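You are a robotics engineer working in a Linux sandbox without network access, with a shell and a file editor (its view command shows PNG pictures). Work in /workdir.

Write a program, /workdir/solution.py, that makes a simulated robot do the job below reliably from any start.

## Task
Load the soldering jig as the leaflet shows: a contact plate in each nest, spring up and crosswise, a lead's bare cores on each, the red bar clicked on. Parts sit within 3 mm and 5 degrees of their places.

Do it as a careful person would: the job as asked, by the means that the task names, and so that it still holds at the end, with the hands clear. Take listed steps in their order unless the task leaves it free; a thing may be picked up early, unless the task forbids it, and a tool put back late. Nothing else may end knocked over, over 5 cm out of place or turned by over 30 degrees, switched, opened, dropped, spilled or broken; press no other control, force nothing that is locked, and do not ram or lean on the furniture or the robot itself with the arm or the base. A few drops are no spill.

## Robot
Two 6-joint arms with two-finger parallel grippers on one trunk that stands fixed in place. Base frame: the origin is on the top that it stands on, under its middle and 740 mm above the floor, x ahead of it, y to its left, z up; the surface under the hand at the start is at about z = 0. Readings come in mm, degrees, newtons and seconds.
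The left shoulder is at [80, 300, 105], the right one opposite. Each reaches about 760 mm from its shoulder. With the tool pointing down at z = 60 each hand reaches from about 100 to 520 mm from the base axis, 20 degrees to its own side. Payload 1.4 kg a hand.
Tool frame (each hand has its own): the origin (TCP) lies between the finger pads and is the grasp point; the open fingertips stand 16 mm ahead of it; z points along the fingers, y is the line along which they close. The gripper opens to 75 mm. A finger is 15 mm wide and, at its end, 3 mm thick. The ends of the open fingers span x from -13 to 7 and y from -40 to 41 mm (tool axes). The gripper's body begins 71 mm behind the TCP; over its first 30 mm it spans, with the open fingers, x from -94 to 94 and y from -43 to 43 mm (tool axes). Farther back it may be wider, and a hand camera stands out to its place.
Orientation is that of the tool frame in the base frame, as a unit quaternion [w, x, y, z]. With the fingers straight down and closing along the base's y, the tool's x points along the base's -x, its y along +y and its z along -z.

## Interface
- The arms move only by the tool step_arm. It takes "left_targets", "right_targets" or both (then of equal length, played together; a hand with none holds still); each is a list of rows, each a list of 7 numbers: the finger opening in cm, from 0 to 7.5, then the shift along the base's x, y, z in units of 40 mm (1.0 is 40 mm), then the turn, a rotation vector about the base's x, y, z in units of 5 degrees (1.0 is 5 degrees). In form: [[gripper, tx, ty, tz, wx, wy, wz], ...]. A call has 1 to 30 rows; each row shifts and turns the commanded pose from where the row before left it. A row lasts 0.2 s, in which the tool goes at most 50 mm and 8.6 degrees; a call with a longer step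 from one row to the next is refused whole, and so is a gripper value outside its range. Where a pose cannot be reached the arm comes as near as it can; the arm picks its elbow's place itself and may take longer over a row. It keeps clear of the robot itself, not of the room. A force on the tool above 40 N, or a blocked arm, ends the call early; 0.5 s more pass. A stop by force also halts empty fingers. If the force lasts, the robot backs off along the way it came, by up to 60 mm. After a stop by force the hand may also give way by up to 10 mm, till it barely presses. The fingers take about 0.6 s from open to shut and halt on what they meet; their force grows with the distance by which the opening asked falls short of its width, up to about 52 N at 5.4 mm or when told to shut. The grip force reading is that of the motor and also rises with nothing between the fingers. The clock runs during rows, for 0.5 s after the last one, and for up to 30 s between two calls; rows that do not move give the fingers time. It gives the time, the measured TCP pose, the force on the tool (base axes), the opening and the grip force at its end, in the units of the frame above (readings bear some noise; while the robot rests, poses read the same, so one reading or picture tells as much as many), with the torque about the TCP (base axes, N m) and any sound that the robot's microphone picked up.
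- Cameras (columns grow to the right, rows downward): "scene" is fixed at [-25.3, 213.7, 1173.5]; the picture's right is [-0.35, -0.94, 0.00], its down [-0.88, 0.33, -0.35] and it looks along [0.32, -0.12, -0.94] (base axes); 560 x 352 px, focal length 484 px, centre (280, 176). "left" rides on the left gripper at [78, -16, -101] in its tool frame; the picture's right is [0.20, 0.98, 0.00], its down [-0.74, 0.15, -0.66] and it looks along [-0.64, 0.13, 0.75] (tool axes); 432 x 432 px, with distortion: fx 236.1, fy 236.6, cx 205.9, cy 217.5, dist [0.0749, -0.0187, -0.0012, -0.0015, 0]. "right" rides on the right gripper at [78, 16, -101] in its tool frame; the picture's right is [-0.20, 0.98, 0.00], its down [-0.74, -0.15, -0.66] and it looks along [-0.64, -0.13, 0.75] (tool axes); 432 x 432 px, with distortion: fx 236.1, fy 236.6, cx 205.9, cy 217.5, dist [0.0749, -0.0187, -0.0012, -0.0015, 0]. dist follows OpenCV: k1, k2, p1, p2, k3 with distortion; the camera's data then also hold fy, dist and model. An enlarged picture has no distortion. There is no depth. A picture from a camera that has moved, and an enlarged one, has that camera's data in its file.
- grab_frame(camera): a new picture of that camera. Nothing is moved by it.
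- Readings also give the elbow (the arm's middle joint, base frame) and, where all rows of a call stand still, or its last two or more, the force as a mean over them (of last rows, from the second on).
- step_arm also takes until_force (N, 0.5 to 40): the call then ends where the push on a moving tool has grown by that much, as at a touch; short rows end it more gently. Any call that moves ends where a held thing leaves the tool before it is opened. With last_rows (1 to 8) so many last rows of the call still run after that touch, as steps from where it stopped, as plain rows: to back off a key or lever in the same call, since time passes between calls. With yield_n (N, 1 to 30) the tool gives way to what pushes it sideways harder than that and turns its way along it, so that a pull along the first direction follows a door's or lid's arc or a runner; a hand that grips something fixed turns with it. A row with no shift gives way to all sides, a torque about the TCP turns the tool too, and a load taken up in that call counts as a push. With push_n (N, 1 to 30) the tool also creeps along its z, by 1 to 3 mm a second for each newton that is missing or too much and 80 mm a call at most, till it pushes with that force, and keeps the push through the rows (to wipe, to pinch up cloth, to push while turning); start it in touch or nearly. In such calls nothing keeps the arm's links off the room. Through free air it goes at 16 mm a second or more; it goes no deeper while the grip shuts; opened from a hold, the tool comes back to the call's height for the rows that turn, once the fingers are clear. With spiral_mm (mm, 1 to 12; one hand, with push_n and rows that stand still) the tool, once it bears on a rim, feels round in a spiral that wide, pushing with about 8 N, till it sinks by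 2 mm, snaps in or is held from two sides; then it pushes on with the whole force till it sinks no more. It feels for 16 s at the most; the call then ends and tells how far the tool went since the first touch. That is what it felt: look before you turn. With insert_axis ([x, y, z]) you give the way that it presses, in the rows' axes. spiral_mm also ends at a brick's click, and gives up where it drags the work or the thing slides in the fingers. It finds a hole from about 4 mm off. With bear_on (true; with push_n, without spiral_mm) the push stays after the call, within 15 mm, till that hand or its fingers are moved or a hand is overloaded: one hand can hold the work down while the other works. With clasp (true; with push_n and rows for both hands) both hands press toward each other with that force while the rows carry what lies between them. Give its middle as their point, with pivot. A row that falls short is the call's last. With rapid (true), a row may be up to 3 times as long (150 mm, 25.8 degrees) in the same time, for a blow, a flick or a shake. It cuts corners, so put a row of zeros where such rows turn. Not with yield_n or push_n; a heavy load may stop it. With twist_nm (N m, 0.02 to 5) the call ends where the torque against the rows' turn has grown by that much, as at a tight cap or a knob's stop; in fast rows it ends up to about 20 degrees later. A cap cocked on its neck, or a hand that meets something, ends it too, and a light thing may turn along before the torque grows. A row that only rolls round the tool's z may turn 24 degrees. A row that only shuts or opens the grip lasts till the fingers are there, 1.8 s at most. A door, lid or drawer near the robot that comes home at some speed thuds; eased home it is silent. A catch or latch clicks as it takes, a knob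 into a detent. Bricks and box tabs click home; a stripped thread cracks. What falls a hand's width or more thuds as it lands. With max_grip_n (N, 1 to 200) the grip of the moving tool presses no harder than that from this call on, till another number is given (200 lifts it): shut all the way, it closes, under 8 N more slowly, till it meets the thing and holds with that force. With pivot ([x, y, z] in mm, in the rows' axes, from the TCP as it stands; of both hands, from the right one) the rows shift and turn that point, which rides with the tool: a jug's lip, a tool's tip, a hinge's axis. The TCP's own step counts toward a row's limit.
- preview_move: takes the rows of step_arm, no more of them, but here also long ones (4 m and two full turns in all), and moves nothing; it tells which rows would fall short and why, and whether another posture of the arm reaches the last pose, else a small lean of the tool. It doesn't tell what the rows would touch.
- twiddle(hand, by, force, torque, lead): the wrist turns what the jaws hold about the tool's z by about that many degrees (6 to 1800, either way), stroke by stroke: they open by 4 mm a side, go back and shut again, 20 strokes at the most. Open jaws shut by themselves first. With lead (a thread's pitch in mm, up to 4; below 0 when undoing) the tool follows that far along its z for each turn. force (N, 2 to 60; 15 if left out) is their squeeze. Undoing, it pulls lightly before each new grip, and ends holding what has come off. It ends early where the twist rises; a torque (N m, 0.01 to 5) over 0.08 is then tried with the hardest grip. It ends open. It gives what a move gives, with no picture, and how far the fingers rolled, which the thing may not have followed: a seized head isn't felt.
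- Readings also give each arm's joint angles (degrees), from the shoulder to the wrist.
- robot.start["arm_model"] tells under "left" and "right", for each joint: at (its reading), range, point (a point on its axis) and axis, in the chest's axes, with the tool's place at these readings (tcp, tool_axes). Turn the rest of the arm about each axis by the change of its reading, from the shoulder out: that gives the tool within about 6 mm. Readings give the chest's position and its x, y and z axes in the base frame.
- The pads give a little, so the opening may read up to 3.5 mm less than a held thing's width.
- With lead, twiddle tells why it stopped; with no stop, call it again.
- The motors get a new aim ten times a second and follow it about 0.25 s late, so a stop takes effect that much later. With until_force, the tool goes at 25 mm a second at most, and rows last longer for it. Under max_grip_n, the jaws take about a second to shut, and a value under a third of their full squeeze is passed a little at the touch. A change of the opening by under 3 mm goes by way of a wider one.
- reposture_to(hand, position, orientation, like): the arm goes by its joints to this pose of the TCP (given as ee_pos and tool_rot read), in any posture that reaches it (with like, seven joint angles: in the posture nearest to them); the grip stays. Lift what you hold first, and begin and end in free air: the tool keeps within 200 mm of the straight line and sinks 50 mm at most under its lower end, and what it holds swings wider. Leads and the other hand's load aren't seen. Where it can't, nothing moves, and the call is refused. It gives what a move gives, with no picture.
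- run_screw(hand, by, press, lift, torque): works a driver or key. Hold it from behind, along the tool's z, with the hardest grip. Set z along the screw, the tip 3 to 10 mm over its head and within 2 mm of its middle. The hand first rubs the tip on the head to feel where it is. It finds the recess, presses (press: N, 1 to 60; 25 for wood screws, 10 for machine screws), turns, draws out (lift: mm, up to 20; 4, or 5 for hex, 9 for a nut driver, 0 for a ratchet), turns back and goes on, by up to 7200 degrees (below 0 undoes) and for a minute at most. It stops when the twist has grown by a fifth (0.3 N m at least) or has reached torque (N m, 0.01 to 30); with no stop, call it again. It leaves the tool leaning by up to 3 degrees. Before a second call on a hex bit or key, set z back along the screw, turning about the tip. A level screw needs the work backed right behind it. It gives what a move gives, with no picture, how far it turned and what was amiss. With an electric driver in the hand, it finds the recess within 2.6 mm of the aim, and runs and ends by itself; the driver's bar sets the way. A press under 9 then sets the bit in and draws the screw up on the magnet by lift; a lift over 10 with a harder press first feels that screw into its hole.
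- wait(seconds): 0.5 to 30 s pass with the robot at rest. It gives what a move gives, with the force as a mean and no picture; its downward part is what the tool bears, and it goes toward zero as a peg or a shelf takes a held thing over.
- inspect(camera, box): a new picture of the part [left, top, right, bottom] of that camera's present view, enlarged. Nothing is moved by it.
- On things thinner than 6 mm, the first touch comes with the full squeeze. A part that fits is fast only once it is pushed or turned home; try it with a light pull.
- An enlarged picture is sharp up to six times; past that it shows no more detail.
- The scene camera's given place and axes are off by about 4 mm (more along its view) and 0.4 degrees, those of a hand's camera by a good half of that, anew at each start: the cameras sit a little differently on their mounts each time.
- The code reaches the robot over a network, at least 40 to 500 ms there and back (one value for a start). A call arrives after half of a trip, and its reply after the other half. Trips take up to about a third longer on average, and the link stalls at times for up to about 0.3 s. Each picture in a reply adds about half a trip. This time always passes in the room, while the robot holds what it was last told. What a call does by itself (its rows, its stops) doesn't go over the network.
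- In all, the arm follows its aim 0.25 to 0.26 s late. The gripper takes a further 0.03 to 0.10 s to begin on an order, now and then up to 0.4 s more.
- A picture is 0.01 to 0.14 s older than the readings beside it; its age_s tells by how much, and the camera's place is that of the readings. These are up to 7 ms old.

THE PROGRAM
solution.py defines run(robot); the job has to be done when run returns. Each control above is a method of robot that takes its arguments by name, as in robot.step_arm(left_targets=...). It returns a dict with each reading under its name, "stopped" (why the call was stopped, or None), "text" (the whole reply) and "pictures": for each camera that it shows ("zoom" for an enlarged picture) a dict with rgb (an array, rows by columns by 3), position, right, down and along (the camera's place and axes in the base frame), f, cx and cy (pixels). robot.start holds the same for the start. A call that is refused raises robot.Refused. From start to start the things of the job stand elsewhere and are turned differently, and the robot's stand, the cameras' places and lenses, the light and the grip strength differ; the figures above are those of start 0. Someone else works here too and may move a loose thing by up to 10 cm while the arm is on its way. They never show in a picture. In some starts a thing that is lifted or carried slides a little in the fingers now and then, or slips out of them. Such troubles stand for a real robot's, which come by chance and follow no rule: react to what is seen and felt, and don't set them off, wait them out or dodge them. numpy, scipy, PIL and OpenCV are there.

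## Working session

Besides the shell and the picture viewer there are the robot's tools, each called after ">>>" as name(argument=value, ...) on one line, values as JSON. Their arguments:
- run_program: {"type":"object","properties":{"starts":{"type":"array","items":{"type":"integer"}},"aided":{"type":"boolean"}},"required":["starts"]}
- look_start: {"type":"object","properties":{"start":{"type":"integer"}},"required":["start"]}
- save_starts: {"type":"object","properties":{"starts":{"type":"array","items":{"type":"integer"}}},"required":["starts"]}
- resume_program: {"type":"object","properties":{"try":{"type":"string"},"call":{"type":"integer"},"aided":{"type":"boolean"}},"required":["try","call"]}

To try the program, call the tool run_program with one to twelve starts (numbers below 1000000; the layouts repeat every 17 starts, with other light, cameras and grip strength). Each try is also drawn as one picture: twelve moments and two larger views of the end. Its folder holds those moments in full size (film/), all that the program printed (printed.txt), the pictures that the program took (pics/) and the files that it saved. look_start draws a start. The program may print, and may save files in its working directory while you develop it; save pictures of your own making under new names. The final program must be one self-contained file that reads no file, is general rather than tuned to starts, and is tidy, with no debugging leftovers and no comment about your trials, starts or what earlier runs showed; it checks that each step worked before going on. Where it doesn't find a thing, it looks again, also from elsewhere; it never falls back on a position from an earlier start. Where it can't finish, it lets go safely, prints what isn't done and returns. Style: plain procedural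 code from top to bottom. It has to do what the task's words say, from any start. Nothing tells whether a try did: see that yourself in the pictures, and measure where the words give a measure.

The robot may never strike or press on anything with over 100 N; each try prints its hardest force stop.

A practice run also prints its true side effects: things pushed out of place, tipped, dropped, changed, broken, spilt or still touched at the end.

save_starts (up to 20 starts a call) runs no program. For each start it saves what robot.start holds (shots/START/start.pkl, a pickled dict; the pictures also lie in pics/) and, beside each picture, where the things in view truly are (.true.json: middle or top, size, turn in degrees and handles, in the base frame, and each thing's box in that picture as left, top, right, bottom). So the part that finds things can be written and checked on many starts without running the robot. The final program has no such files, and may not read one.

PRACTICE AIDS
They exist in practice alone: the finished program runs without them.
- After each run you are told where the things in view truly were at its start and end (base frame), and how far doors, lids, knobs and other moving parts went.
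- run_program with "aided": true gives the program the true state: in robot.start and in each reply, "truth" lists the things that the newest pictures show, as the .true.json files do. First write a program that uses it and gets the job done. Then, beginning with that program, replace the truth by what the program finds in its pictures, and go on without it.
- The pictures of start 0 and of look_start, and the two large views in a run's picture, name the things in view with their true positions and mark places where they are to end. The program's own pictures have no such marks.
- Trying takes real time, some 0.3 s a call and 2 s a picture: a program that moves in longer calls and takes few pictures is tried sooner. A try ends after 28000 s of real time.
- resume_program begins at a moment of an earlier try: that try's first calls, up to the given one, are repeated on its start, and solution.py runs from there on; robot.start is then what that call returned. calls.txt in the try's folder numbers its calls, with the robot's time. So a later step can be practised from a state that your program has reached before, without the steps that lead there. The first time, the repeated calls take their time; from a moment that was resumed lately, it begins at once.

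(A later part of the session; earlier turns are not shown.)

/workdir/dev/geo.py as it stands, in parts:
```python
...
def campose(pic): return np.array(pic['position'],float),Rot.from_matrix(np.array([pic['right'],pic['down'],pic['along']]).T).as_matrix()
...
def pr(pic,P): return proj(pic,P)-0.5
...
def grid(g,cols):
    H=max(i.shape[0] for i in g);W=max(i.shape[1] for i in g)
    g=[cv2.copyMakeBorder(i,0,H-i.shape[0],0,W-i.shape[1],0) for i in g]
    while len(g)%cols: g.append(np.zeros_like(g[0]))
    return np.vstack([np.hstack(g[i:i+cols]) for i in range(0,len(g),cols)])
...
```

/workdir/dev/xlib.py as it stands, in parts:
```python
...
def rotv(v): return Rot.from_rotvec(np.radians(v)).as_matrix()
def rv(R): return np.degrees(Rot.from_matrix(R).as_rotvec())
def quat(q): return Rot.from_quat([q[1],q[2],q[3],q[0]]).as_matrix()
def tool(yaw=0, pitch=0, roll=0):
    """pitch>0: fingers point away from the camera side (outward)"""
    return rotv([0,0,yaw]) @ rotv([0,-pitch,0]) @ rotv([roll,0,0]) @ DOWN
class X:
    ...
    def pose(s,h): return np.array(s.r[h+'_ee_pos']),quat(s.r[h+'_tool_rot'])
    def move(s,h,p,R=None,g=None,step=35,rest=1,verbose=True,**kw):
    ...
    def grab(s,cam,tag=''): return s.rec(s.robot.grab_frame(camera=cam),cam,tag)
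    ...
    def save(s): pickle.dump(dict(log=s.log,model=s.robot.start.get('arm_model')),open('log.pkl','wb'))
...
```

View /workdir/tmp/a.png

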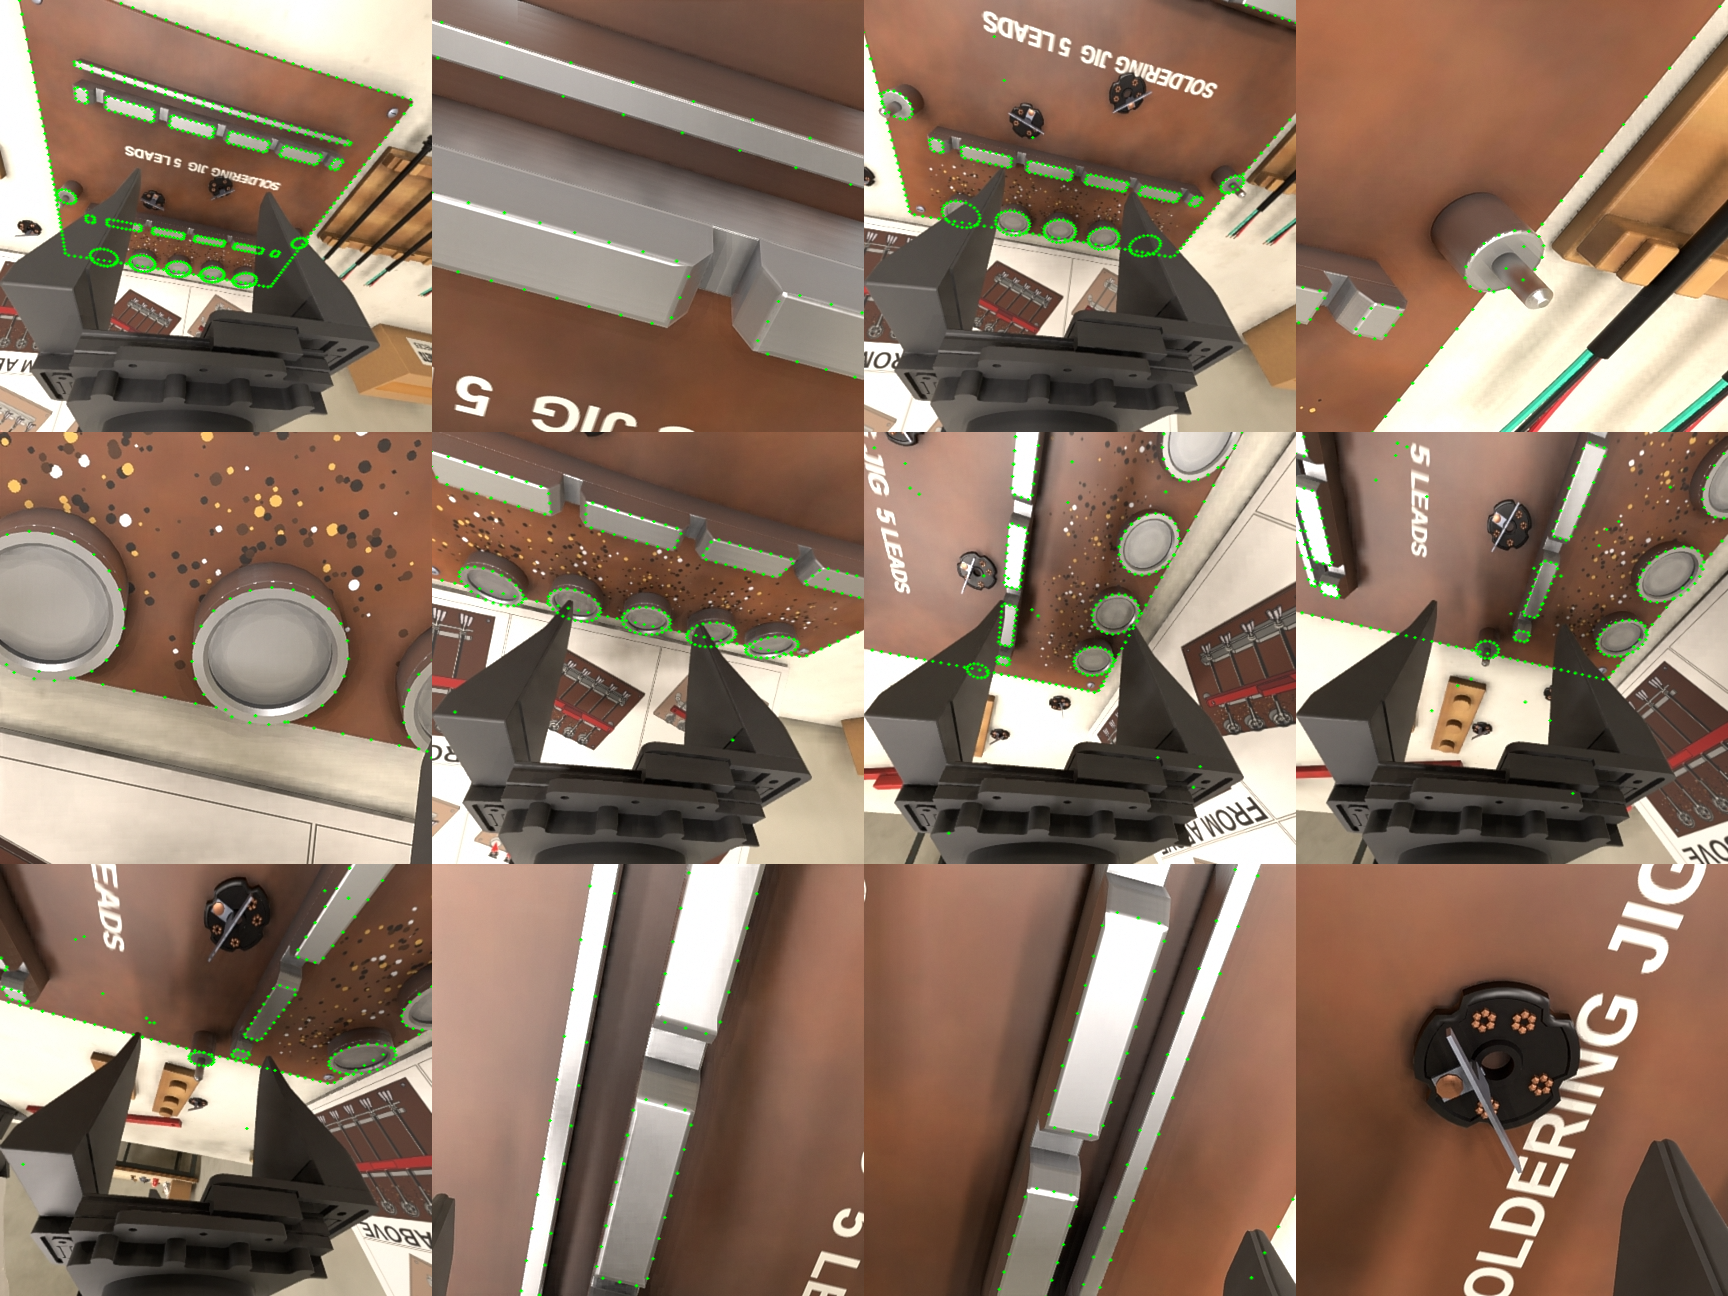

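```bash
cd /workdir; cat >> dev/geo.py <<'E'
IDX=[0,1,3,4,5,6]
def fk(m,q,chest=np.array([0,0,105.])):
    R=np.eye(3); t=np.zeros(3); ax=[];pts=[]
    for i,a in zip(IDX,q):
        u=np.array(m['axis'][i]); u=u/np.linalg.norm(u); p=np.array(m['point'][i])
        ax.append(R@u); pts.append(R@p+t+chest)
        D=rotv(u*(a-m['at'][i])); t=t+R@(p-D@p); R=R@D
    return R@np.array(m['tcp'])+t+chest,R@Rot.from_matrix(np.array(m['tool_axes']).T).as_matrix(),np.array(ax),np.array(pts)
E
cat > tmp/t2.py <<'E'
import sys; sys.path.insert(0,'/workdir/dev')
from geo import *
D=pickle.load(open('runs/007_start3/log.pkl','rb')); L=[e for e in D['log'] if e['tag']=='']; m=D['model']['left']
par,groups=pickle.load(open('tmp/ba.pkl','rb'))
rows=[]
for e,g in zip(L,groups):
    p=np.array(e['read']['left_ee_pos']); R=quat(e['read']['left_tool_rot']); q=np.array(e['read']['left_joint angles'])[IDX]
    c,C=campose(e['pic']); ct,Ct=campose(g[0]); ct=ct+[380,236,0]
    cl=R.T@(c-p); Cl=R.T@C
    Rt=Ct@Cl.T; pt=ct-Rt@cl
    pf,Rf,_,_=fk(m,q)
    print(q,'dp',pt-p,'dr',rv(Rt@R.T),'tool',rv(R.T@Rt),'fk',pf-p)
    rows.append((q,p,R,pt,Rt,cl))
def res(x,full=False):
    out=[]
    for q,p,R,pt,Rt,cl in rows:
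        p0,R0,_,_=fk(m,q); p1,R1,_,_=fk(m,q+x[:6])
        pp=p+p1-p0; RR=R1@R0.T@R
        pp=pp+RR@x[6:9]+x[12:15]; RR=rotv([0,0,x[15]])@RR@rotv(x[9:12]); pp=rotv([0,0,x[15]])@(pp-[380,236,0])+[380,236,0]
        out.append(np.r_[pp-pt,3*rv(RR@Rt.T)])
    return np.array(out) if full else np.r_[np.ravel(out),x*.02]
s=least_squares(res,np.zeros(16)); print(s.x); r=res(s.x,True); r[:,3:]/=3; print(r); print(r.std(0))
E
python3 tmp/t2.py
```

```text
[12.5  4.1 99.3 76.7 89.4 12.6] dp [  0.08 -11.06   5.63] dr [0.22 1.2  3.  ] tool [-0.21  1.18 -3.01] fk [ 0.01 -0.11 -0.09]
[ 14.1  -5.2 122.3  44.   94.7  13.4] dp [ -1.8  -10.53   1.35] dr [-0.6   1.34  2.71] tool [-0.34  1.34 -2.76] fk [ 0.14 -0.2   0.16]
[10.  25.6 77.9 76.  90.6  9.7] dp [ -0.04 -13.05   5.73] dr [0.28 1.2  2.71] tool [-0.3   1.22 -2.7 ] fk [ 0.22  0.08 -0.11]
[ 8.  48.9 44.5 86.  90.2  7.8] dp [  0.4  -13.6    5.81] dr [0.25 1.43 2.69] tool [-0.27  1.44 -2.69] fk [ 0.54  0.05 -0.08]
[ 9.2 20.8 96.2 39.3 93.7  8.4] dp [ -2.53 -11.26   0.93] dr [-0.95  1.83  2.6 ] tool [-0.18  1.82 -2.76] fk [ 0.27  0.13 -0.08]
[ 19.5  35.   70.8  73.7  89.6 -70.1] dp [ 0.71 -6.87  4.82] dr [0.52 1.63 3.1 ] tool [ 1.6   0.55 -3.12] fk [0.41 0.39 0.25]
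[ 29.3  28.3  82.1  70.3  89.4 -60.9] dp [ 1.09 -5.02  4.06] dr [0.91 1.59 2.91] tool [ 1.58  0.86 -2.93] fk [-0.08 -0.48  0.25]
[ 21.1  20.   96.1  55.4  67.2 -67.2] dp [-0.7 -5.9  1.7] dr [1.17 2.8  2.48] tool [ 1.54  1.14 -3.42] fk [-0.19 -0.26 -0.21]
[ 27.3   2.1 115.6  62.2  89.6 -62.5] dp [ 0.77 -5.23  4.58] dr [0.87 1.43 2.94] tool [ 1.41  0.87 -2.95] fk [-0.24  0.15 -0.24]
[ 18.2  18.3  82.3  78.8  90.  -42.9] dp [ -0.26 -10.19   5.49] dr [0.35 1.46 2.61] tool [ 1.08  1.03 -2.61] fk [ 0.16 -0.12 -0.36]
[  1.4  -5.2 122.3  63.1  90.   90.7] dp [  2.97 -13.49   4.26] dr [0.04 1.72 2.68] tool [-1.72 -0.01 -2.68] fk [0.2  0.03 0.21]
[ -0.7  11.4 104.5  63.7  90.1  89.1] dp [  3.02 -14.27   4.55] dr [0.22 1.55 2.61] tool [-1.55 -0.23 -2.61] fk [0.24 0.21 0.06]
[-13.9  18.   96.4  65.2  90.3  76. ] dp [  3.94 -16.34   4.78] dr [-0.61  1.35  2.63] tool [-1.36  0.6  -2.62] fk [0.16 0.31 0.  ]
[-0.8 30.8 77.7 71.  90.  79.3] dp [  3.29 -12.8    4.97] dr [0.   1.53 2.9 ] tool [-1.52  0.24 -2.89] fk [-0.05 -0.24  0.04]
[ 5.4 18.  83.5 78.5 89.9 56.2] dp [  2.7  -12.22   5.18] dr [0.29 1.49 3.05] tool [-1.33  0.71 -3.06] fk [ 0.14  0.29 -0.31]
[ 2.75 -0.18  0.97  0.82  0.04  3.98  2.04  1.42 -4.03  0.08 -0.03  1.   12.34  3.2   3.27  2.6 ]
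[[ 0.11 -0.41 -0.4   0.13  0.35 -0.17]
 [-0.09 -0.63  0.69 -0.01  0.17 -0.06]
 [ 0.16  0.93 -0.32 -0.04  0.31  0.11]
 [ 0.48  0.9  -0.06 -0.06  0.11  0.13]
 [ 0.41 -0.98  0.67  0.01 -0.28 -0.03]
 [-0.14 -0.38 -0.02  0.04 -0.02 -0.28]
 [-0.32 -0.74  1.05 -0.03 -0.14 -0.09]
 [ 0.46  0.79  0.94 -0.51 -0.04  0.07]
 [-0.48 -0.25  0.1  -0.09  0.06 -0.11]
 [ 0.25  1.84 -0.43  0.14  0.11  0.22]
 [-0.02  0.3  -0.42  0.13 -0.2   0.14]
 [ 0.03  0.58 -0.51 -0.15 -0.03  0.21]
 [-0.35  0.73 -0.38  0.32  0.14  0.19]
 [-0.09 -1.37 -0.53  0.05 -0.01 -0.07]
 [-0.42 -1.33 -0.38 -0.09  0.02 -0.23]]
[0.3  0.92 0.54 0.17 0.17 0.16]
```

```bash
cd /workdir
cat > solution.py <<'E'
import sys,time; sys.path.insert(0,'/workdir/dev')
from geo import *
def ik(m,p,R,q):
    q=np.array(q,float)
    for _ in range(8):
        p0,R0,ax,pt=fk(m,q); J=np.vstack([np.cross(ax,p0-pt).T*np.pi/180,ax.T])
        q=q+np.linalg.solve(J,np.r_[p-p0,rv(R@R0.T)])
    return q
def run(robot):
    x=X(robot); t0=time.time(); m=robot.start['arm_model']['left']
    out=[]
    r=x.move('left',x.cmd['left'][0]); 
    x.move('left',[420,150,90],tool(-30))
    q0=ik(m,*x.cmd['left'],np.array(x.r['left_joint angles'])[IDX])
    seq=list(np.arange(0,1.6,.2))+list(np.arange(1.6,-1.6,-.2))+list(np.arange(-1.6,1.7,.2))+[1.6,1.6,0,0,-1.6,0,1.6,0]
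    for i,d in enumerate(seq):
        p,R,_,_=fk(m,q0+d); r=x.move('left',p,R,verbose=False,rest=0)
        q=ik(m,*x.pose('left'),q0)
        out.append((d,q-q0,r['left_force'],r['t']))
        if i%2==0: x.grab('left',str(i))
    x.save(); pickle.dump(out,open('out.pkl','wb')); print('real',time.time()-t0)
E
```

```text
(no output)
```

>>> run_program(starts=[0,2])

```text
start 0: the program ran to its end; ended at 49 s after 76 calls; force stops 0; side effects: none; picture: runs/008_start0/film.png
truly, at the start (base frame, mm): riveted contact plate middle [368.0, 89.0, 19.0], turned -10.0 degrees; stripped lead middle [287.0, 460.0, 5.0], turned -38.0 degrees; riveted contact plate middle [503.0, -192.0, 7.0], turned 92.0 degrees; stripped lead middle [411.0, 379.0, 21.0], turned -74.0 degrees; riveted contact plate middle [229.0, -300.0, 7.0], turned 1.0 degrees; stripped lead middle [256.0, 30.0, 17.0], turned 177.0 degrees; riveted contact plate middle [386.0, -70.0, 19.0], turned 169.0 degrees; stripped lead middle [443.0, 43.0, 17.0], turned 2.0 degrees; riveted contact plate middle [427.0, -247.0, 25.0], turned 104.0 degrees; stripped lead middle [371.0, 254.0, 20.0], turned -84.0 degrees; clamp bar middle [438.0, -452.0, 14.0], turned -36.0 degrees; lead rack middle [423.0, 334.0, 11.0], turned -74.0 degrees; plate board middle [433.0, -242.0, 9.0], turned -90.0 degrees; plate board middle [320.0, -265.0, 9.0], turned -90.0 degrees; half-used wire spool middle [660.0, -400.0, 14.0], turned 110.0 degrees; taped grommet carton middle [650.0, 500.0, 43.0], turned -94.0 degrees
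truly, at the end (base frame, mm): riveted contact plate middle [368.0, 89.0, 19.0], turned -10.0 degrees; stripped lead middle [287.0, 460.0, 5.0], turned -38.0 degrees; riveted contact plate middle [503.0, -192.0, 7.0], turned 92.0 degrees; stripped lead middle [411.0, 379.0, 21.0], turned -74.0 degrees; riveted contact plate middle [229.0, -300.0, 7.0], turned 1.0 degrees; stripped lead middle [256.0, 30.0, 17.0], turned 177.0 degrees; riveted contact plate middle [386.0, -70.0, 19.0], turned 169.0 degrees; stripped lead middle [443.0, 43.0, 17.0], turned 2.0 degrees; riveted contact plate middle [427.0, -247.0, 25.0], turned 104.0 degrees; stripped lead middle [371.0, 254.0, 20.0], turned -84.0 degrees; clamp bar middle [438.0, -452.0, 14.0], turned -36.0 degrees; plate board middle [433.0, -242.0, 9.0], turned -90.0 degrees; plate board middle [320.0, -265.0, 9.0], turned -90.0 degrees; lead rack middle [423.0, 334.0, 11.0], turned -74.0 degrees; leaflet middle [649.0, 10.0, 133.0], turned -90.0 degrees; half-used wire spool middle [660.0, -400.0, 14.0], turned 110.0 degrees
t 1.0 left [398.2 295.3 113.5] err [ 0.  -0.3  0. ] [-0.   -0.   -0.11] q [0.6, 24.8, 0.0, 76.9, 78.4, 89.6, 0.6] F [-0.2, -0.4, -0.4] w 74.8
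t 2.8 left [420. 150.  90.] err [-0.8 -0.9  1.6] [-0.45 -0.35  0.82] q [23.3, 37.2, 0.0, 62.6, 79.7, 89.7, -5.9] F [-2.7, 1.3, -0.9] w 74.8
real 76.86058568954468

start 2: the program ran to its end; ended at 73 s after 76 calls; force stops 0; side effects: none; picture: runs/008_start2/film.png
truly, at the start (base frame, mm): riveted contact plate middle [390.0, -122.0, 7.0], turned 15.0 degrees; stripped lead middle [256.0, 501.0, 5.0], turned 112.0 degrees; riveted contact plate middle [196.0, 73.0, 19.0], turned -62.0 degrees; stripped lead middle [366.0, 453.0, 21.0], turned -76.0 degrees; riveted contact plate middle [348.0, -22.0, 19.0], turned 87.0 degrees; stripped lead middle [377.0, 408.0, 21.0], turned -76.0 degrees; riveted contact plate middle [406.0, -69.0, 19.0], turned -79.0 degrees; stripped lead middle [389.0, 362.0, 21.0], turned -76.0 degrees; riveted contact plate middle [394.0, -398.0, 7.0], turned 28.0 degrees; stripped lead middle [382.0, 275.0, 5.0], turned -91.0 degrees; clamp bar middle [373.0, -348.0, 14.0], turned 0.0 degrees; plate board middle [370.0, -215.0, 9.0], turned -90.0 degrees; lead rack middle [377.0, 407.0, 11.0], turned -76.0 degrees; plate board middle [270.0, -215.0, 9.0], turned -90.0 degrees; half-used wire spool middle [610.0, -350.0, 14.0], turned 110.0 degrees; shut rosin tin middle [580.0, -460.0, 11.0], turned -65.0 degrees
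truly, at the end (base frame, mm): riveted contact plate middle [390.0, -122.0, 7.0], turned 15.0 degrees; stripped lead middle [256.0, 501.0, 5.0], turned 112.0 degrees; riveted contact plate middle [196.0, 73.0, 19.0], turned -62.0 degrees; stripped lead middle [366.0, 453.0, 21.0], turned -76.0 degrees; riveted contact plate middle [348.0, -22.0, 19.0], turned 87.0 degrees; stripped lead middle [377.0, 408.0, 21.0], turned -76.0 degrees; riveted contact plate middle [406.0, -69.0, 19.0], turned -79.0 degrees; stripped lead middle [389.0, 362.0, 21.0], turned -76.0 degrees; riveted contact plate middle [394.0, -398.0, 7.0], turned 28.0 degrees; stripped lead middle [382.0, 275.0, 5.0], turned -91.0 degrees; clamp bar middle [373.0, -348.0, 14.0], turned 0.0 degrees; plate board middle [370.0, -215.0, 9.0], turned -90.0 degrees; plate board middle [270.0, -215.0, 9.0], turned -90.0 degrees; leaflet middle [592.0, 34.0, 133.0], turned -92.0 degrees; half-used wire spool middle [610.0, -350.0, 14.0], turned 110.0 degrees; lead rack middle [377.0, 407.0, 11.0], turned -76.0 degrees
t 1.1 left [397.1 295.3 122.5] err [ 0.1 -0.3  0. ] [0. 0. 0.] q [0.6, 24.8, 0.0, 74.9, 80.6, 89.6, 0.5] F [0.1, -0.2, 0.0] w 75.2
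t 3.2 left [420. 150.  90.] err [-0.7  1.7  2.6] [-0.59 -0.43  0.34] q [23.0, 36.7, 0.0, 63.2, 79.4, 89.6, -6.5] F [-1.8, 0.6, -1.0] w 75.2
real 97.08000659942627
```

```bash
cd /workdir; python3 -c "import matplotlib; print(matplotlib.__version__)"; python3 -c "
import pickle,glob,numpy as np
np.set_printoptions(precision=2,suppress=True,linewidth=200)
a,b=[pickle.load(open(f,'rb')) for f in sorted(glob.glob('runs/*/out.pkl'))[-2:]]
for x,y in zip(a,b): print('%5.1f'%x[0],x[1]-x[0],y[1]-y[0],x[3])
"
```

```text
  0.0 [-0.04 -0.64  0.59 -0.46 -0.27  0.78] [-0.34 -1.06  1.06 -0.63 -0.37  0.01] 3.7
  0.2 [-0.21 -0.43  0.12 -0.1  -0.46  0.13] [-0.44 -1.07  0.73 -0.63 -0.38 -0.1 ] 4.7
  0.4 [-0.19 -0.62  0.14 -0.48 -0.32  0.01] [-0.23 -0.97  0.67 -0.64 -0.21 -0.14] 5.5
  0.6 [-0.36 -0.53  0.05 -0.26 -0.53 -0.02] [-0.24 -0.96  0.32 -0.64 -0.22 -0.26] 6.5
  0.8 [-0.19 -0.54 -0.12 -0.14 -0.24 -0.2 ] [-0.13 -0.91  0.13 -0.59 -0.15 -0.14] 7.7
  1.0 [-0.29 -0.51 -0.15 -0.15 -0.31 -0.29] [-0.09 -0.65 -0.22 -0.47 -0.11 -0.1 ] 8.7
  1.2 [-0.27 -0.4  -0.32  0.02 -0.51 -0.41] [-0.19 -0.43 -0.14 -0.2  -0.27 -0.19] 9.6
  1.4 [-0.14 -0.54 -0.39 -0.16 -0.18 -0.38] [-0.12 -0.57 -0.21 -0.42 -0.16 -0.13] 10.6
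  1.6 [-0.29 -0.68 -0.37 -0.31 -0.43 -0.64] [-0.12 -0.67 -0.32 -0.42 -0.21 -0.13] 11.4
  1.4 [-0.09 -0.32 -0.22 -0.21 -0.24 -0.43] [ 0.01 -0.42 -0.14 -0.4  -0.1  -0.  ] 12.4
  1.2 [ 0.07 -0.17  0.08 -0.06 -0.03 -0.28] [ 0.17 -0.1   0.04 -0.29  0.1   0.16] 13.3
  1.0 [ 0.15  0.06  0.14  0.25  0.17 -0.09] [ 0.1  -0.04  0.38 -0.15 -0.03  0.33] 14.3
  0.8 [ 0.12  0.29  0.2   0.39  0.06 -0.01] [0.3  0.19 0.18 0.08 0.23 0.53] 15.1
  0.6 [0.31 0.3  0.12 0.13 0.3  0.17] [0.32 0.27 0.04 0.22 0.18 0.43] 16.1
  0.4 [0.35 0.49 0.26 0.39 0.5  0.35] [ 0.22  0.61 -0.11  0.48  0.18  0.43] 17.0
  0.2 [0.41 0.76 0.08 0.57 0.76 0.52] [ 0.29  0.83 -0.    0.38  0.21  0.5 ] 18.0
  0.0 [ 0.28  0.79 -0.12 -0.01  0.48  0.48] [ 0.36  0.88 -0.54  0.52  0.33  0.35] 18.8
 -0.2 [ 0.37  1.   -0.16  0.29  0.7   0.58] [ 0.51  0.89 -0.27  0.24  0.39  0.35] 19.8
 -0.4 [0.28 1.01 0.02 0.39 0.37 0.15] [ 0.18  0.97 -0.09  0.42  0.27  0.03] 20.7
 -0.6 [0.4  1.01 0.21 0.23 0.54 0.28] [0.3  0.75 0.16 0.03 0.26 0.17] 21.7
 -0.8 [0.39 0.97 0.24 0.36 0.68 0.49] [0.41 0.82 0.38 0.12 0.49 0.29] 22.5
 -1.0 [0.3  1.18 0.07 0.63 0.46 0.51] [0.2  0.96 0.3  0.36 0.26 0.19] 23.5
 -1.2 [ 0.34  1.05 -0.51  0.31  0.52  0.2 ] [0.24 0.81 0.76 0.07 0.41 0.23] 24.4
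 -1.4 [ 0.44  1.09 -0.5   0.39  0.66  0.3 ] [0.2  0.7  0.65 0.03 0.14 0.44] 25.4
 -1.6 [ 0.25  1.14 -0.28  0.54  0.28  0.24] [0.36 0.76 0.84 0.15 0.37 0.6 ] 26.2
 -1.4 [ 0.08  0.61 -0.15 -0.01  0.13  0.07] [ 0.21  0.4   0.8  -0.38  0.22  0.45] 27.2
 -1.2 [-0.01  0.49 -0.4   0.01  0.02 -0.02] [ 0.08  0.26  0.49 -0.18  0.09  0.21] 28.1
 -1.0 [-0.11  0.36 -0.62  0.1  -0.22 -0.23] [ 0.01 -0.01  0.45 -0.48 -0.11 -0.01] 29.1
 -0.8 [-0.17  0.14 -0.17 -0.22 -0.13 -0.42] [-0.18 -0.12  0.27 -0.44 -0.35 -0.17] 29.9
 -0.6 [-0.17 -0.   -0.17 -0.11 -0.28 -0.42] [-0.28 -0.5   0.73 -0.87 -0.35 -0.28] 30.9
 -0.4 [-0.31 -0.25 -0.22 -0.15 -0.28 -0.21] [-0.21 -0.58  0.4  -0.78 -0.12 -0.22] 31.8
 -0.2 [-0.31 -0.34 -0.55 -0.23 -0.49 -0.43] [-0.21 -0.68  0.08 -0.7  -0.12 -0.34] 32.8
 -0.0 [-0.25 -0.61 -0.3  -0.29 -0.29 -0.41] [-0.41 -0.6  -0.26 -0.35 -0.41 -0.53] 33.6
  0.2 [-0.26 -0.5  -0.65 -0.18 -0.44 -0.53] [-0.28 -0.69  0.02 -0.3  -0.38 -0.44] 34.6
  0.4 [-0.32 -0.44 -0.7  -0.09 -0.63 -0.59] [-0.26 -0.86  0.02 -0.34 -0.29 -0.53] 35.5
  0.6 [-0.32 -0.42 -0.31 -0.11 -0.4  -0.22] [-0.37 -0.79 -0.13 -0.28 -0.46 -0.64] 36.5
  0.8 [-0.31 -0.51 -0.44 -0.14 -0.54 -0.32] [-0.39 -0.7  -0.24 -0.26 -0.52 -0.66] 37.3
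  1.0 [-0.23 -0.42 -0.69 -0.13 -0.24 -0.23] [-0.23 -0.69 -0.25 -0.2  -0.25 -0.48] 38.3
  1.2 [-0.32 -0.61 -0.39 -0.28 -0.53 -0.46] [-0.36 -0.73 -0.21 -0.33 -0.41 -0.5 ] 39.1
  1.4 [-0.09 -0.61 -0.67 -0.27 -0.22 -0.33] [-0.24 -0.66 -0.36 -0.2  -0.27 -0.48] 40.2
  1.6 [-0.26 -0.54 -0.53 -0.28 -0.44 -0.5 ] [-0.15 -0.88  0.14 -0.57 -0.22 -0.38] 41.0
  1.6 [-0.2  -0.55 -0.52 -0.28 -0.44 -0.44] [-0.12 -0.9   0.2  -0.6  -0.22 -0.46] 42.0
  1.6 [-0.2  -0.55 -0.5  -0.3  -0.44 -0.44] [-0.13 -0.8   0.05 -0.45 -0.24 -0.46] 42.9
  0.0 [0.54 0.91 0.3  0.17 0.6  0.28] [ 0.43  0.65 -0.24  0.54  0.2   0.27] 43.9
  0.0 [0.52 0.88 0.34 0.15 0.6  0.25] [ 0.43  0.76 -0.93  0.67  0.27  0.27] 44.7
 -1.6 [ 0.34  1.16 -0.22  0.83  0.48  0.32] [0.28 1.34 0.09 0.68 0.43 0.29] 45.9
  0.0 [-0.38 -0.44 -0.85 -0.04 -0.39 -0.53] [-0.17 -0.29 -1.11 -0.03 -0.26 -0.08] 46.8
  1.6 [-0.34 -0.51 -0.87 -0.11 -0.53 -0.58] [-0.02 -0.63 -0.97  0.37 -0.48 -0.03] 47.8
  0.0 [0.62 0.89 0.25 0.58 0.66 0.36] [ 0.63  0.91 -0.23  0.85  0.11  0.5 ] 48.6Traceback (most recent call last):
  File "<string>", line 1, in <module>
    import matplotlib; print(matplotlib.__version__)
    ^^^^^^^^^^^^^^^^^
ModuleNotFoundError: No module named 'matplotlib'
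```

```bash
cd /workdir; cat >> dev/geo.py <<'E'
def ik(m,p,R,q):
    q=np.array(q,float)
    for _ in range(8):
        p0,R0,ax,pt=fk(m,q); J=np.vstack([np.cross(ax,p0-pt).T*np.pi/180,ax.T])
        q=q+np.linalg.solve(J,np.r_[p-p0,rv(R@R0.T)])
    return q
E
cat > solution.py <<'E'
import sys,time; sys.path.insert(0,'/workdir/dev')
from geo import *
def run(robot):
    x=X(robot); t0=time.time(); m=robot.start['arm_model']['left']
    f=open('out.txt','w')
    def show(tag):
        p,R=x.pose('left'); q=np.array(x.r['left_joint angles'])[IDX]
        print('%-8s'%tag,x.r['t'],p-x.cmd['left'][0],rv(R@x.cmd['left'][1].T),ik(m,p,R,q)-ik(m,*x.cmd['left'],q),x.r['left_force'],file=f)
    P=np.array([420,150,70.]); R=tool(-60)
    x.move('left',P,R,rest=0); show('move')
    for i in range(4): x.move('left',P,R,rest=0,verbose=False); show('zero')
    for i in range(2): x.r=robot.wait(seconds=1); show('wait')
    x.move('left',P,R,rest=10,verbose=False); show('zero10')
    for i in range(2):
        x.move('left',P+[0,0,30],R,rest=0,verbose=False); show('up')
        x.move('left',P,R,rest=0,verbose=False); show('down')
        x.move('left',P,R,rest=0,verbose=False); show('zero')
    def dither(amp,n,dec):
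        q0=ik(m,P,R,np.array(x.r['left_joint angles'])[IDX]); pp,Rp=P,R; rows=[]
        for k in range(n+1):
            p,Rk,_,_=fk(m,q0+amp*(-1)**k*dec(k)*(k<n))
            rows.append([7.5,*map(float,(p-pp)/40),*map(float,rv(Rk@Rp.T)/5)]); pp,Rp=p,Rk
        x.r=robot.step_arm(left_targets=rows)
    amp=np.array([.35,.9,-.5,.45,.5,.5])
    rng=np.random.default_rng(1)
    for i in range(6):
        x.move('left',P+rng.normal(0,12,3),R,rest=0,verbose=False)
        x.move('left',P,R,rest=0,verbose=False); show('back')
        dither(amp*(2.5 if i<3 else 4),12,lambda k:1-k/13); show('dither')
    f.close()
E
```

```text
(no output)
```

>>> run_program(starts=[2])

```text
start 2: the program ran to its end; ended at 56 s after 32 calls; force stops 0; side effects: none; picture: runs/009_start2/film.png
truly, at the start (base frame, mm): riveted contact plate middle [390.0, -122.0, 7.0], turned 15.0 degrees; stripped lead middle [256.0, 501.0, 5.0], turned 112.0 degrees; riveted contact plate middle [196.0, 73.0, 19.0], turned -62.0 degrees; stripped lead middle [366.0, 453.0, 21.0], turned -76.0 degrees; riveted contact plate middle [348.0, -22.0, 19.0], turned 87.0 degrees; stripped lead middle [377.0, 408.0, 21.0], turned -76.0 degrees; riveted contact plate middle [406.0, -69.0, 19.0], turned -79.0 degrees; stripped lead middle [389.0, 362.0, 21.0], turned -76.0 degrees; riveted contact plate middle [394.0, -398.0, 7.0], turned 28.0 degrees; stripped lead middle [382.0, 275.0, 5.0], turned -91.0 degrees; clamp bar middle [373.0, -348.0, 14.0], turned 0.0 degrees; plate board middle [370.0, -215.0, 9.0], turned -90.0 degrees; lead rack middle [377.0, 407.0, 11.0], turned -76.0 degrees; plate board middle [270.0, -215.0, 9.0], turned -90.0 degrees; half-used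 wire spool middle [610.0, -350.0, 14.0], turned 110.0 degrees; shut rosin tin middle [580.0, -460.0, 11.0], turned -65.0 degrees
truly, at the end (base frame, mm): riveted contact plate middle [390.0, -122.0, 7.0], turned 15.0 degrees; stripped lead middle [256.0, 501.0, 5.0], turned 112.0 degrees; riveted contact plate middle [196.0, 73.0, 19.0], turned -62.0 degrees; stripped lead middle [366.0, 453.0, 21.0], turned -76.0 degrees; riveted contact plate middle [348.0, -22.0, 19.0], turned 87.0 degrees; stripped lead middle [377.0, 408.0, 21.0], turned -76.0 degrees; riveted contact plate middle [406.0, -69.0, 19.0], turned -79.0 degrees; stripped lead middle [389.0, 362.0, 21.0], turned -76.0 degrees; riveted contact plate middle [394.0, -398.0, 7.0], turned 28.0 degrees; stripped lead middle [382.0, 275.0, 5.0], turned -91.0 degrees; clamp bar middle [373.0, -348.0, 14.0], turned 0.0 degrees; plate board middle [370.0, -215.0, 9.0], turned -90.0 degrees; plate board middle [270.0, -215.0, 9.0], turned -90.0 degrees; leaflet middle [592.0, 34.0, 133.0], turned -92.0 degrees; half-used wire spool middle [610.0, -350.0, 14.0], turned 110.0 degrees; lead rack middle [377.0, 407.0, 11.0], turned -76.0 degrees
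t 2.5 left [420. 150.  70.] err [-3.   0.4  2.2] [-0.36  0.07  0.77] q [26.2, 34.8, 0.0, 71.1, 74.0, 89.7, -33.0] F [-2.3, 1.3, -0.4] w 75.2
```

```bash
cd /workdir; cat $(ls -d runs/* | tail -1)/out.txt
```

```text
move     2.5 [-3.   0.4  2.2] [-0.36  0.07  0.77] [-0.07 -0.78  0.71 -0.02 -0.35  0.69] [-2.3, 1.3, -0.4]
zero     3.7 [-3.1 -0.1  2.2] [-0.41 -0.03  0.51] [ 0.01 -0.9   0.88 -0.19 -0.36  0.52] [-1.2, 0.5, -0.7]
zero     4.7 [-3.2 -0.1  2.1] [-0.41 -0.03  0.51] [ 0.02 -0.92  0.94 -0.22 -0.36  0.53] [-1.4, 1.3, 0.1]
zero     5.9 [-3.2 -0.1  2.1] [-0.41 -0.03  0.51] [ 0.02 -0.92  0.94 -0.22 -0.36  0.53] [-1.0, 1.1, -0.9]
zero     7.0 [-3.1 -0.2  2.1] [-0.31 -0.08  0.51] [ 0.07 -0.9   0.9  -0.22 -0.24  0.58] [-1.9, 0.1, -0.8]
wait     8.8 [-3.1 -0.2  2.1] [-0.31 -0.08  0.51] [ 0.07 -0.9   0.9  -0.22 -0.24  0.58] [-0.7, 0.9, 0.2]
wait     10.7 [-3.1 -0.3  2.1] [-0.31 -0.08  0.51] [ 0.08 -0.88  0.89 -0.22 -0.24  0.59] [-1.0, 0.2, -0.4]
zero10   13.8 [-3.  -0.4  2.1] [-0.31 -0.08  0.41] [ 0.1  -0.86  0.85 -0.2  -0.24  0.51] [-1.3, 0.1, -1.1]
up       15.0 [-2.6 -0.5  0.9] [-0.58 -0.32  0.41] [ 0.03 -1.16  1.55 -0.94 -0.38  0.44] [-2.1, 1.4, -0.9]
down     16.1 [ 0.6 -2.6  4.9] [-0.76 -0.62  0.41] [ 0.09 -0.54 -0.42  0.06 -0.4   0.5 ] [0.0, 0.6, 0.5]
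zero     17.2 [ 0.4 -2.6  4.8] [-0.76 -0.62  0.41] [ 0.1  -0.58 -0.32  0.01 -0.4   0.51] [0.7, -0.6, 0.4]
up       18.4 [-0.4 -1.6  0.5] [-0.58 -0.32  0.25] [ 0.05 -0.5   0.58 -0.63 -0.38  0.3 ] [-3.6, 1.8, -1.3]
down     19.4 [ 1.4 -3.4  4. ] [-0.49 -0.38  0.25] [ 0.2   0.11 -1.18  0.52 -0.26  0.46] [0.7, -0.5, 1.5]
zero     20.7 [ 1.4 -3.3  4. ] [-0.49 -0.38  0.25] [ 0.19  0.09 -1.16  0.51 -0.26  0.44] [0.3, 0.5, 1.5]
back     22.9 [ 2.1 -0.4  2.6] [-0.43 -0.28  0.1 ] [-0.19  0.04 -0.74  0.26 -0.26 -0.09] [1.7, -0.1, 0.9]
dither   26.5 [ 0.6 -0.7 -2.8] [ 0.02  0.26 -0.26] [ 0.03  0.48 -0.11 -0.13 -0.1  -0.23] [-1.1, 0.8, -0.5]
back     28.8 [1.1 0.3 3.4] [-0.4  -0.69 -0.1 ] [-0.11 -0.69  0.23 -0.33 -0.06 -0.21] [0.7, 0.0, -0.4]
dither   32.4 [-0.4  0.2 -0.7] [ 0.  0. -0.] [-0.   -0.11  0.33 -0.23 -0.   -0.  ] [-1.2, 0.5, 0.5]
back     34.7 [-0.9  0.1  4.2] [-0.34 -0.6  -0.1 ] [ 0.03 -1.02  0.58 -0.24 -0.05 -0.07] [-3.5, 2.0, -1.0]
dither   38.3 [ 0.6  0.2 -1.2] [ 0.06  0.1  -0.  ] [-0.06  0.25 -0.12 -0.02  0.01 -0.06] [0.1, 0.3, -0.1]
back     40.6 [ 0.4 -0.3 -0.4] [ 0.06  0.1  -0.1 ] [ 0.02  0.25 -0.29  0.16  0.01 -0.08] [1.6, -0.9, 0.6]
dither   44.2 [ 0.8 -0.7 -2. ] [ 0.02  0.26 -0.1 ] [ 0.01  0.54 -0.38  0.09 -0.1  -0.09] [-2.0, 0.4, -0.9]
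back     46.5 [-0.8 -0.9  1.1] [-0.27 -0.24  0.1 ] [ 0.09 -0.45  0.41 -0.3  -0.14  0.19] [-2.3, 1.2, -0.6]
dither   50.1 [-1.2  0.8 -1.7] [ 0.27  0.24 -0.1 ] [ 0.04  0.    0.44 -0.11  0.14 -0.06] [-0.7, 0.3, -1.3]
back     52.3 [-0.5  0.3 -4.6] [ 0.34  0.6  -0.26] [ 0.03  0.62  0.15 -0.08  0.05 -0.22] [3.1, -1.7, 0.7]
dither   55.9 [-0.8 -0.1 -1.5] [ 0.07  0.36 -0.16] [ 0.04  0.21  0.05  0.09 -0.09 -0.12] [-1.7, 0.4, -0.4]
```

```bash
cd /workdir
cat > tmp/t.py <<'E'
import sys; sys.path.insert(0,'/workdir/dev')
from geo import *
par,groups=pickle.load(open('tmp/ba.pkl','rb'))
pics=[p for g in groups[:-1] for p in g]
def ortho(p,c,ex,ey,h,s):
    k=(np.arange(2*h*s)+.5)/s-h; U,V=np.meshgrid(k,-k)
    P=np.array(c)+U.reshape(-1,1)*ex+V.reshape(-1,1)*ey
    uv=pr(p,P).reshape(U.shape+(2,)).astype(np.float32)
    im=cv2.remap(p['rgb'],uv[...,0],uv[...,1],cv2.INTER_CUBIC)[:,:,::-1]
    im=(255*(im/255.)**.6).astype(np.uint8).copy()
    for t in range(-h,h+1,5):
        for u in range(-h,h+1,5): cv2.circle(im,(int((t+h)*s),int((u+h)*s)),2 if t==0 or u==0 else 1,(0,255,0),-1)
    return im
c=np.array([13.3,-35.9,15]); a=np.radians(-17); ex=np.array([np.cos(a),np.sin(a),0]); ey=np.array([-np.sin(a),np.cos(a),0]); ez=np.array([0,0,1.])
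g=[ortho(pics[i],c,ex,ey,20,11) for i in (8,22,32)]
g+=[ortho(pics[i],c+[0,0,5]-ex*3,ey,ez,20,11) for i in (5,8,4)]
for i in (8,22,32,5): print(i,pics[i]['position'])
cv2.imwrite('tmp/a.png',grid(g,3))
E
python3 tmp/t.py
```

```text
8 [-56.44 -35.76 210.44]
22 [  8.5  -14.54 173.97]
32 [ 25.91 -68.36 174.72]
5 [-154.56  -32.09  141.01]
```

View /workdir/tmp/a.png

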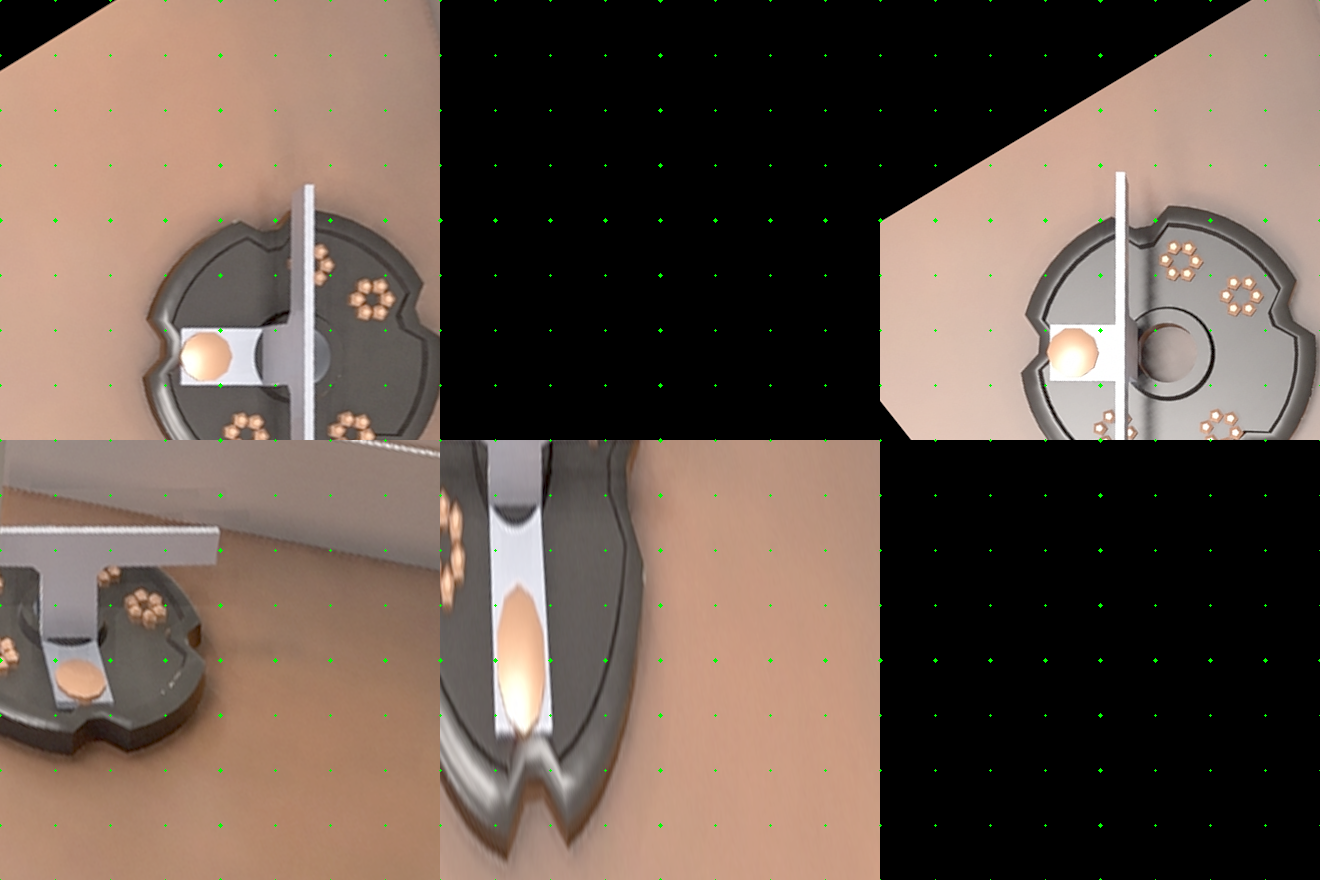

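```bash
cd /workdir; cat > tmp/t.py <<'E'
import sys; sys.path.insert(0,'/workdir/dev')
from geo import *
par,groups=pickle.load(open('tmp/ba.pkl','rb'))
pics=[p for g in groups[:-1] for p in g]
def ortho(p,c,ex,ey,h,s):
    k=(np.arange(2*h*s)+.5)/s-h; U,V=np.meshgrid(k,-k)
    P=np.array(c)+U.reshape(-1,1)*ex+V.reshape(-1,1)*ey
    uv=pr(p,P).reshape(U.shape+(2,)).astype(np.float32)
    im=cv2.remap(p['rgb'],uv[...,0],uv[...,1],cv2.INTER_CUBIC)[:,:,::-1]
    im=(255*(im/255.)**.6).astype(np.uint8).copy()
    for t in range(-h,h+1,5):
        for u in range(-h,h+1,5): cv2.circle(im,(int((t+h)*s),int((u+h)*s)),2 if t==0 or u==0 else 1,(0,255,0),-1)
    return im
c=np.array([15.7,-49.5,15]); a=np.radians(-17); ex=np.array([np.cos(a),np.sin(a),0]); ey=np.array([-np.sin(a),np.cos(a),0]); ez=np.array([0,0,1.]); X,Y,Z=np.eye(3)
g=[ortho(pics[i],c,ex,ey,20,11) for i in (8,23,32)]
g+=[ortho(pics[5],c+[0,0,5]-ex*3,ey,ez,20,11)]
g+=[ortho(pics[19],[118.3,0,26.1],X,Y,20,11),ortho(pics[17],[118.3,-100,26.1],X,Y,20,11),ortho(pics[25],[21.8,-134.1,40],X,Z,20,11),ortho(pics[3],[-88.8,0,30],Y,Z,20,11)]
for i in (8,23,32,5,19,17,25,3): print(i,pics[i]['position'])
cv2.imwrite('tmp/a.png',grid(g,4))
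E
python3 tmp/t.py
```

```text
8 [-56.44 -35.76 210.44]
23 [  8.5  -14.54 173.97]
32 [ 25.91 -68.36 174.72]
5 [-154.56  -32.09  141.01]
19 [ 63.23  34.71 177.41]
17 [-19.91 -30.11 121.55]
25 [  4.07   8.19 121.02]
3 [-154.56  -32.09  141.01]
```

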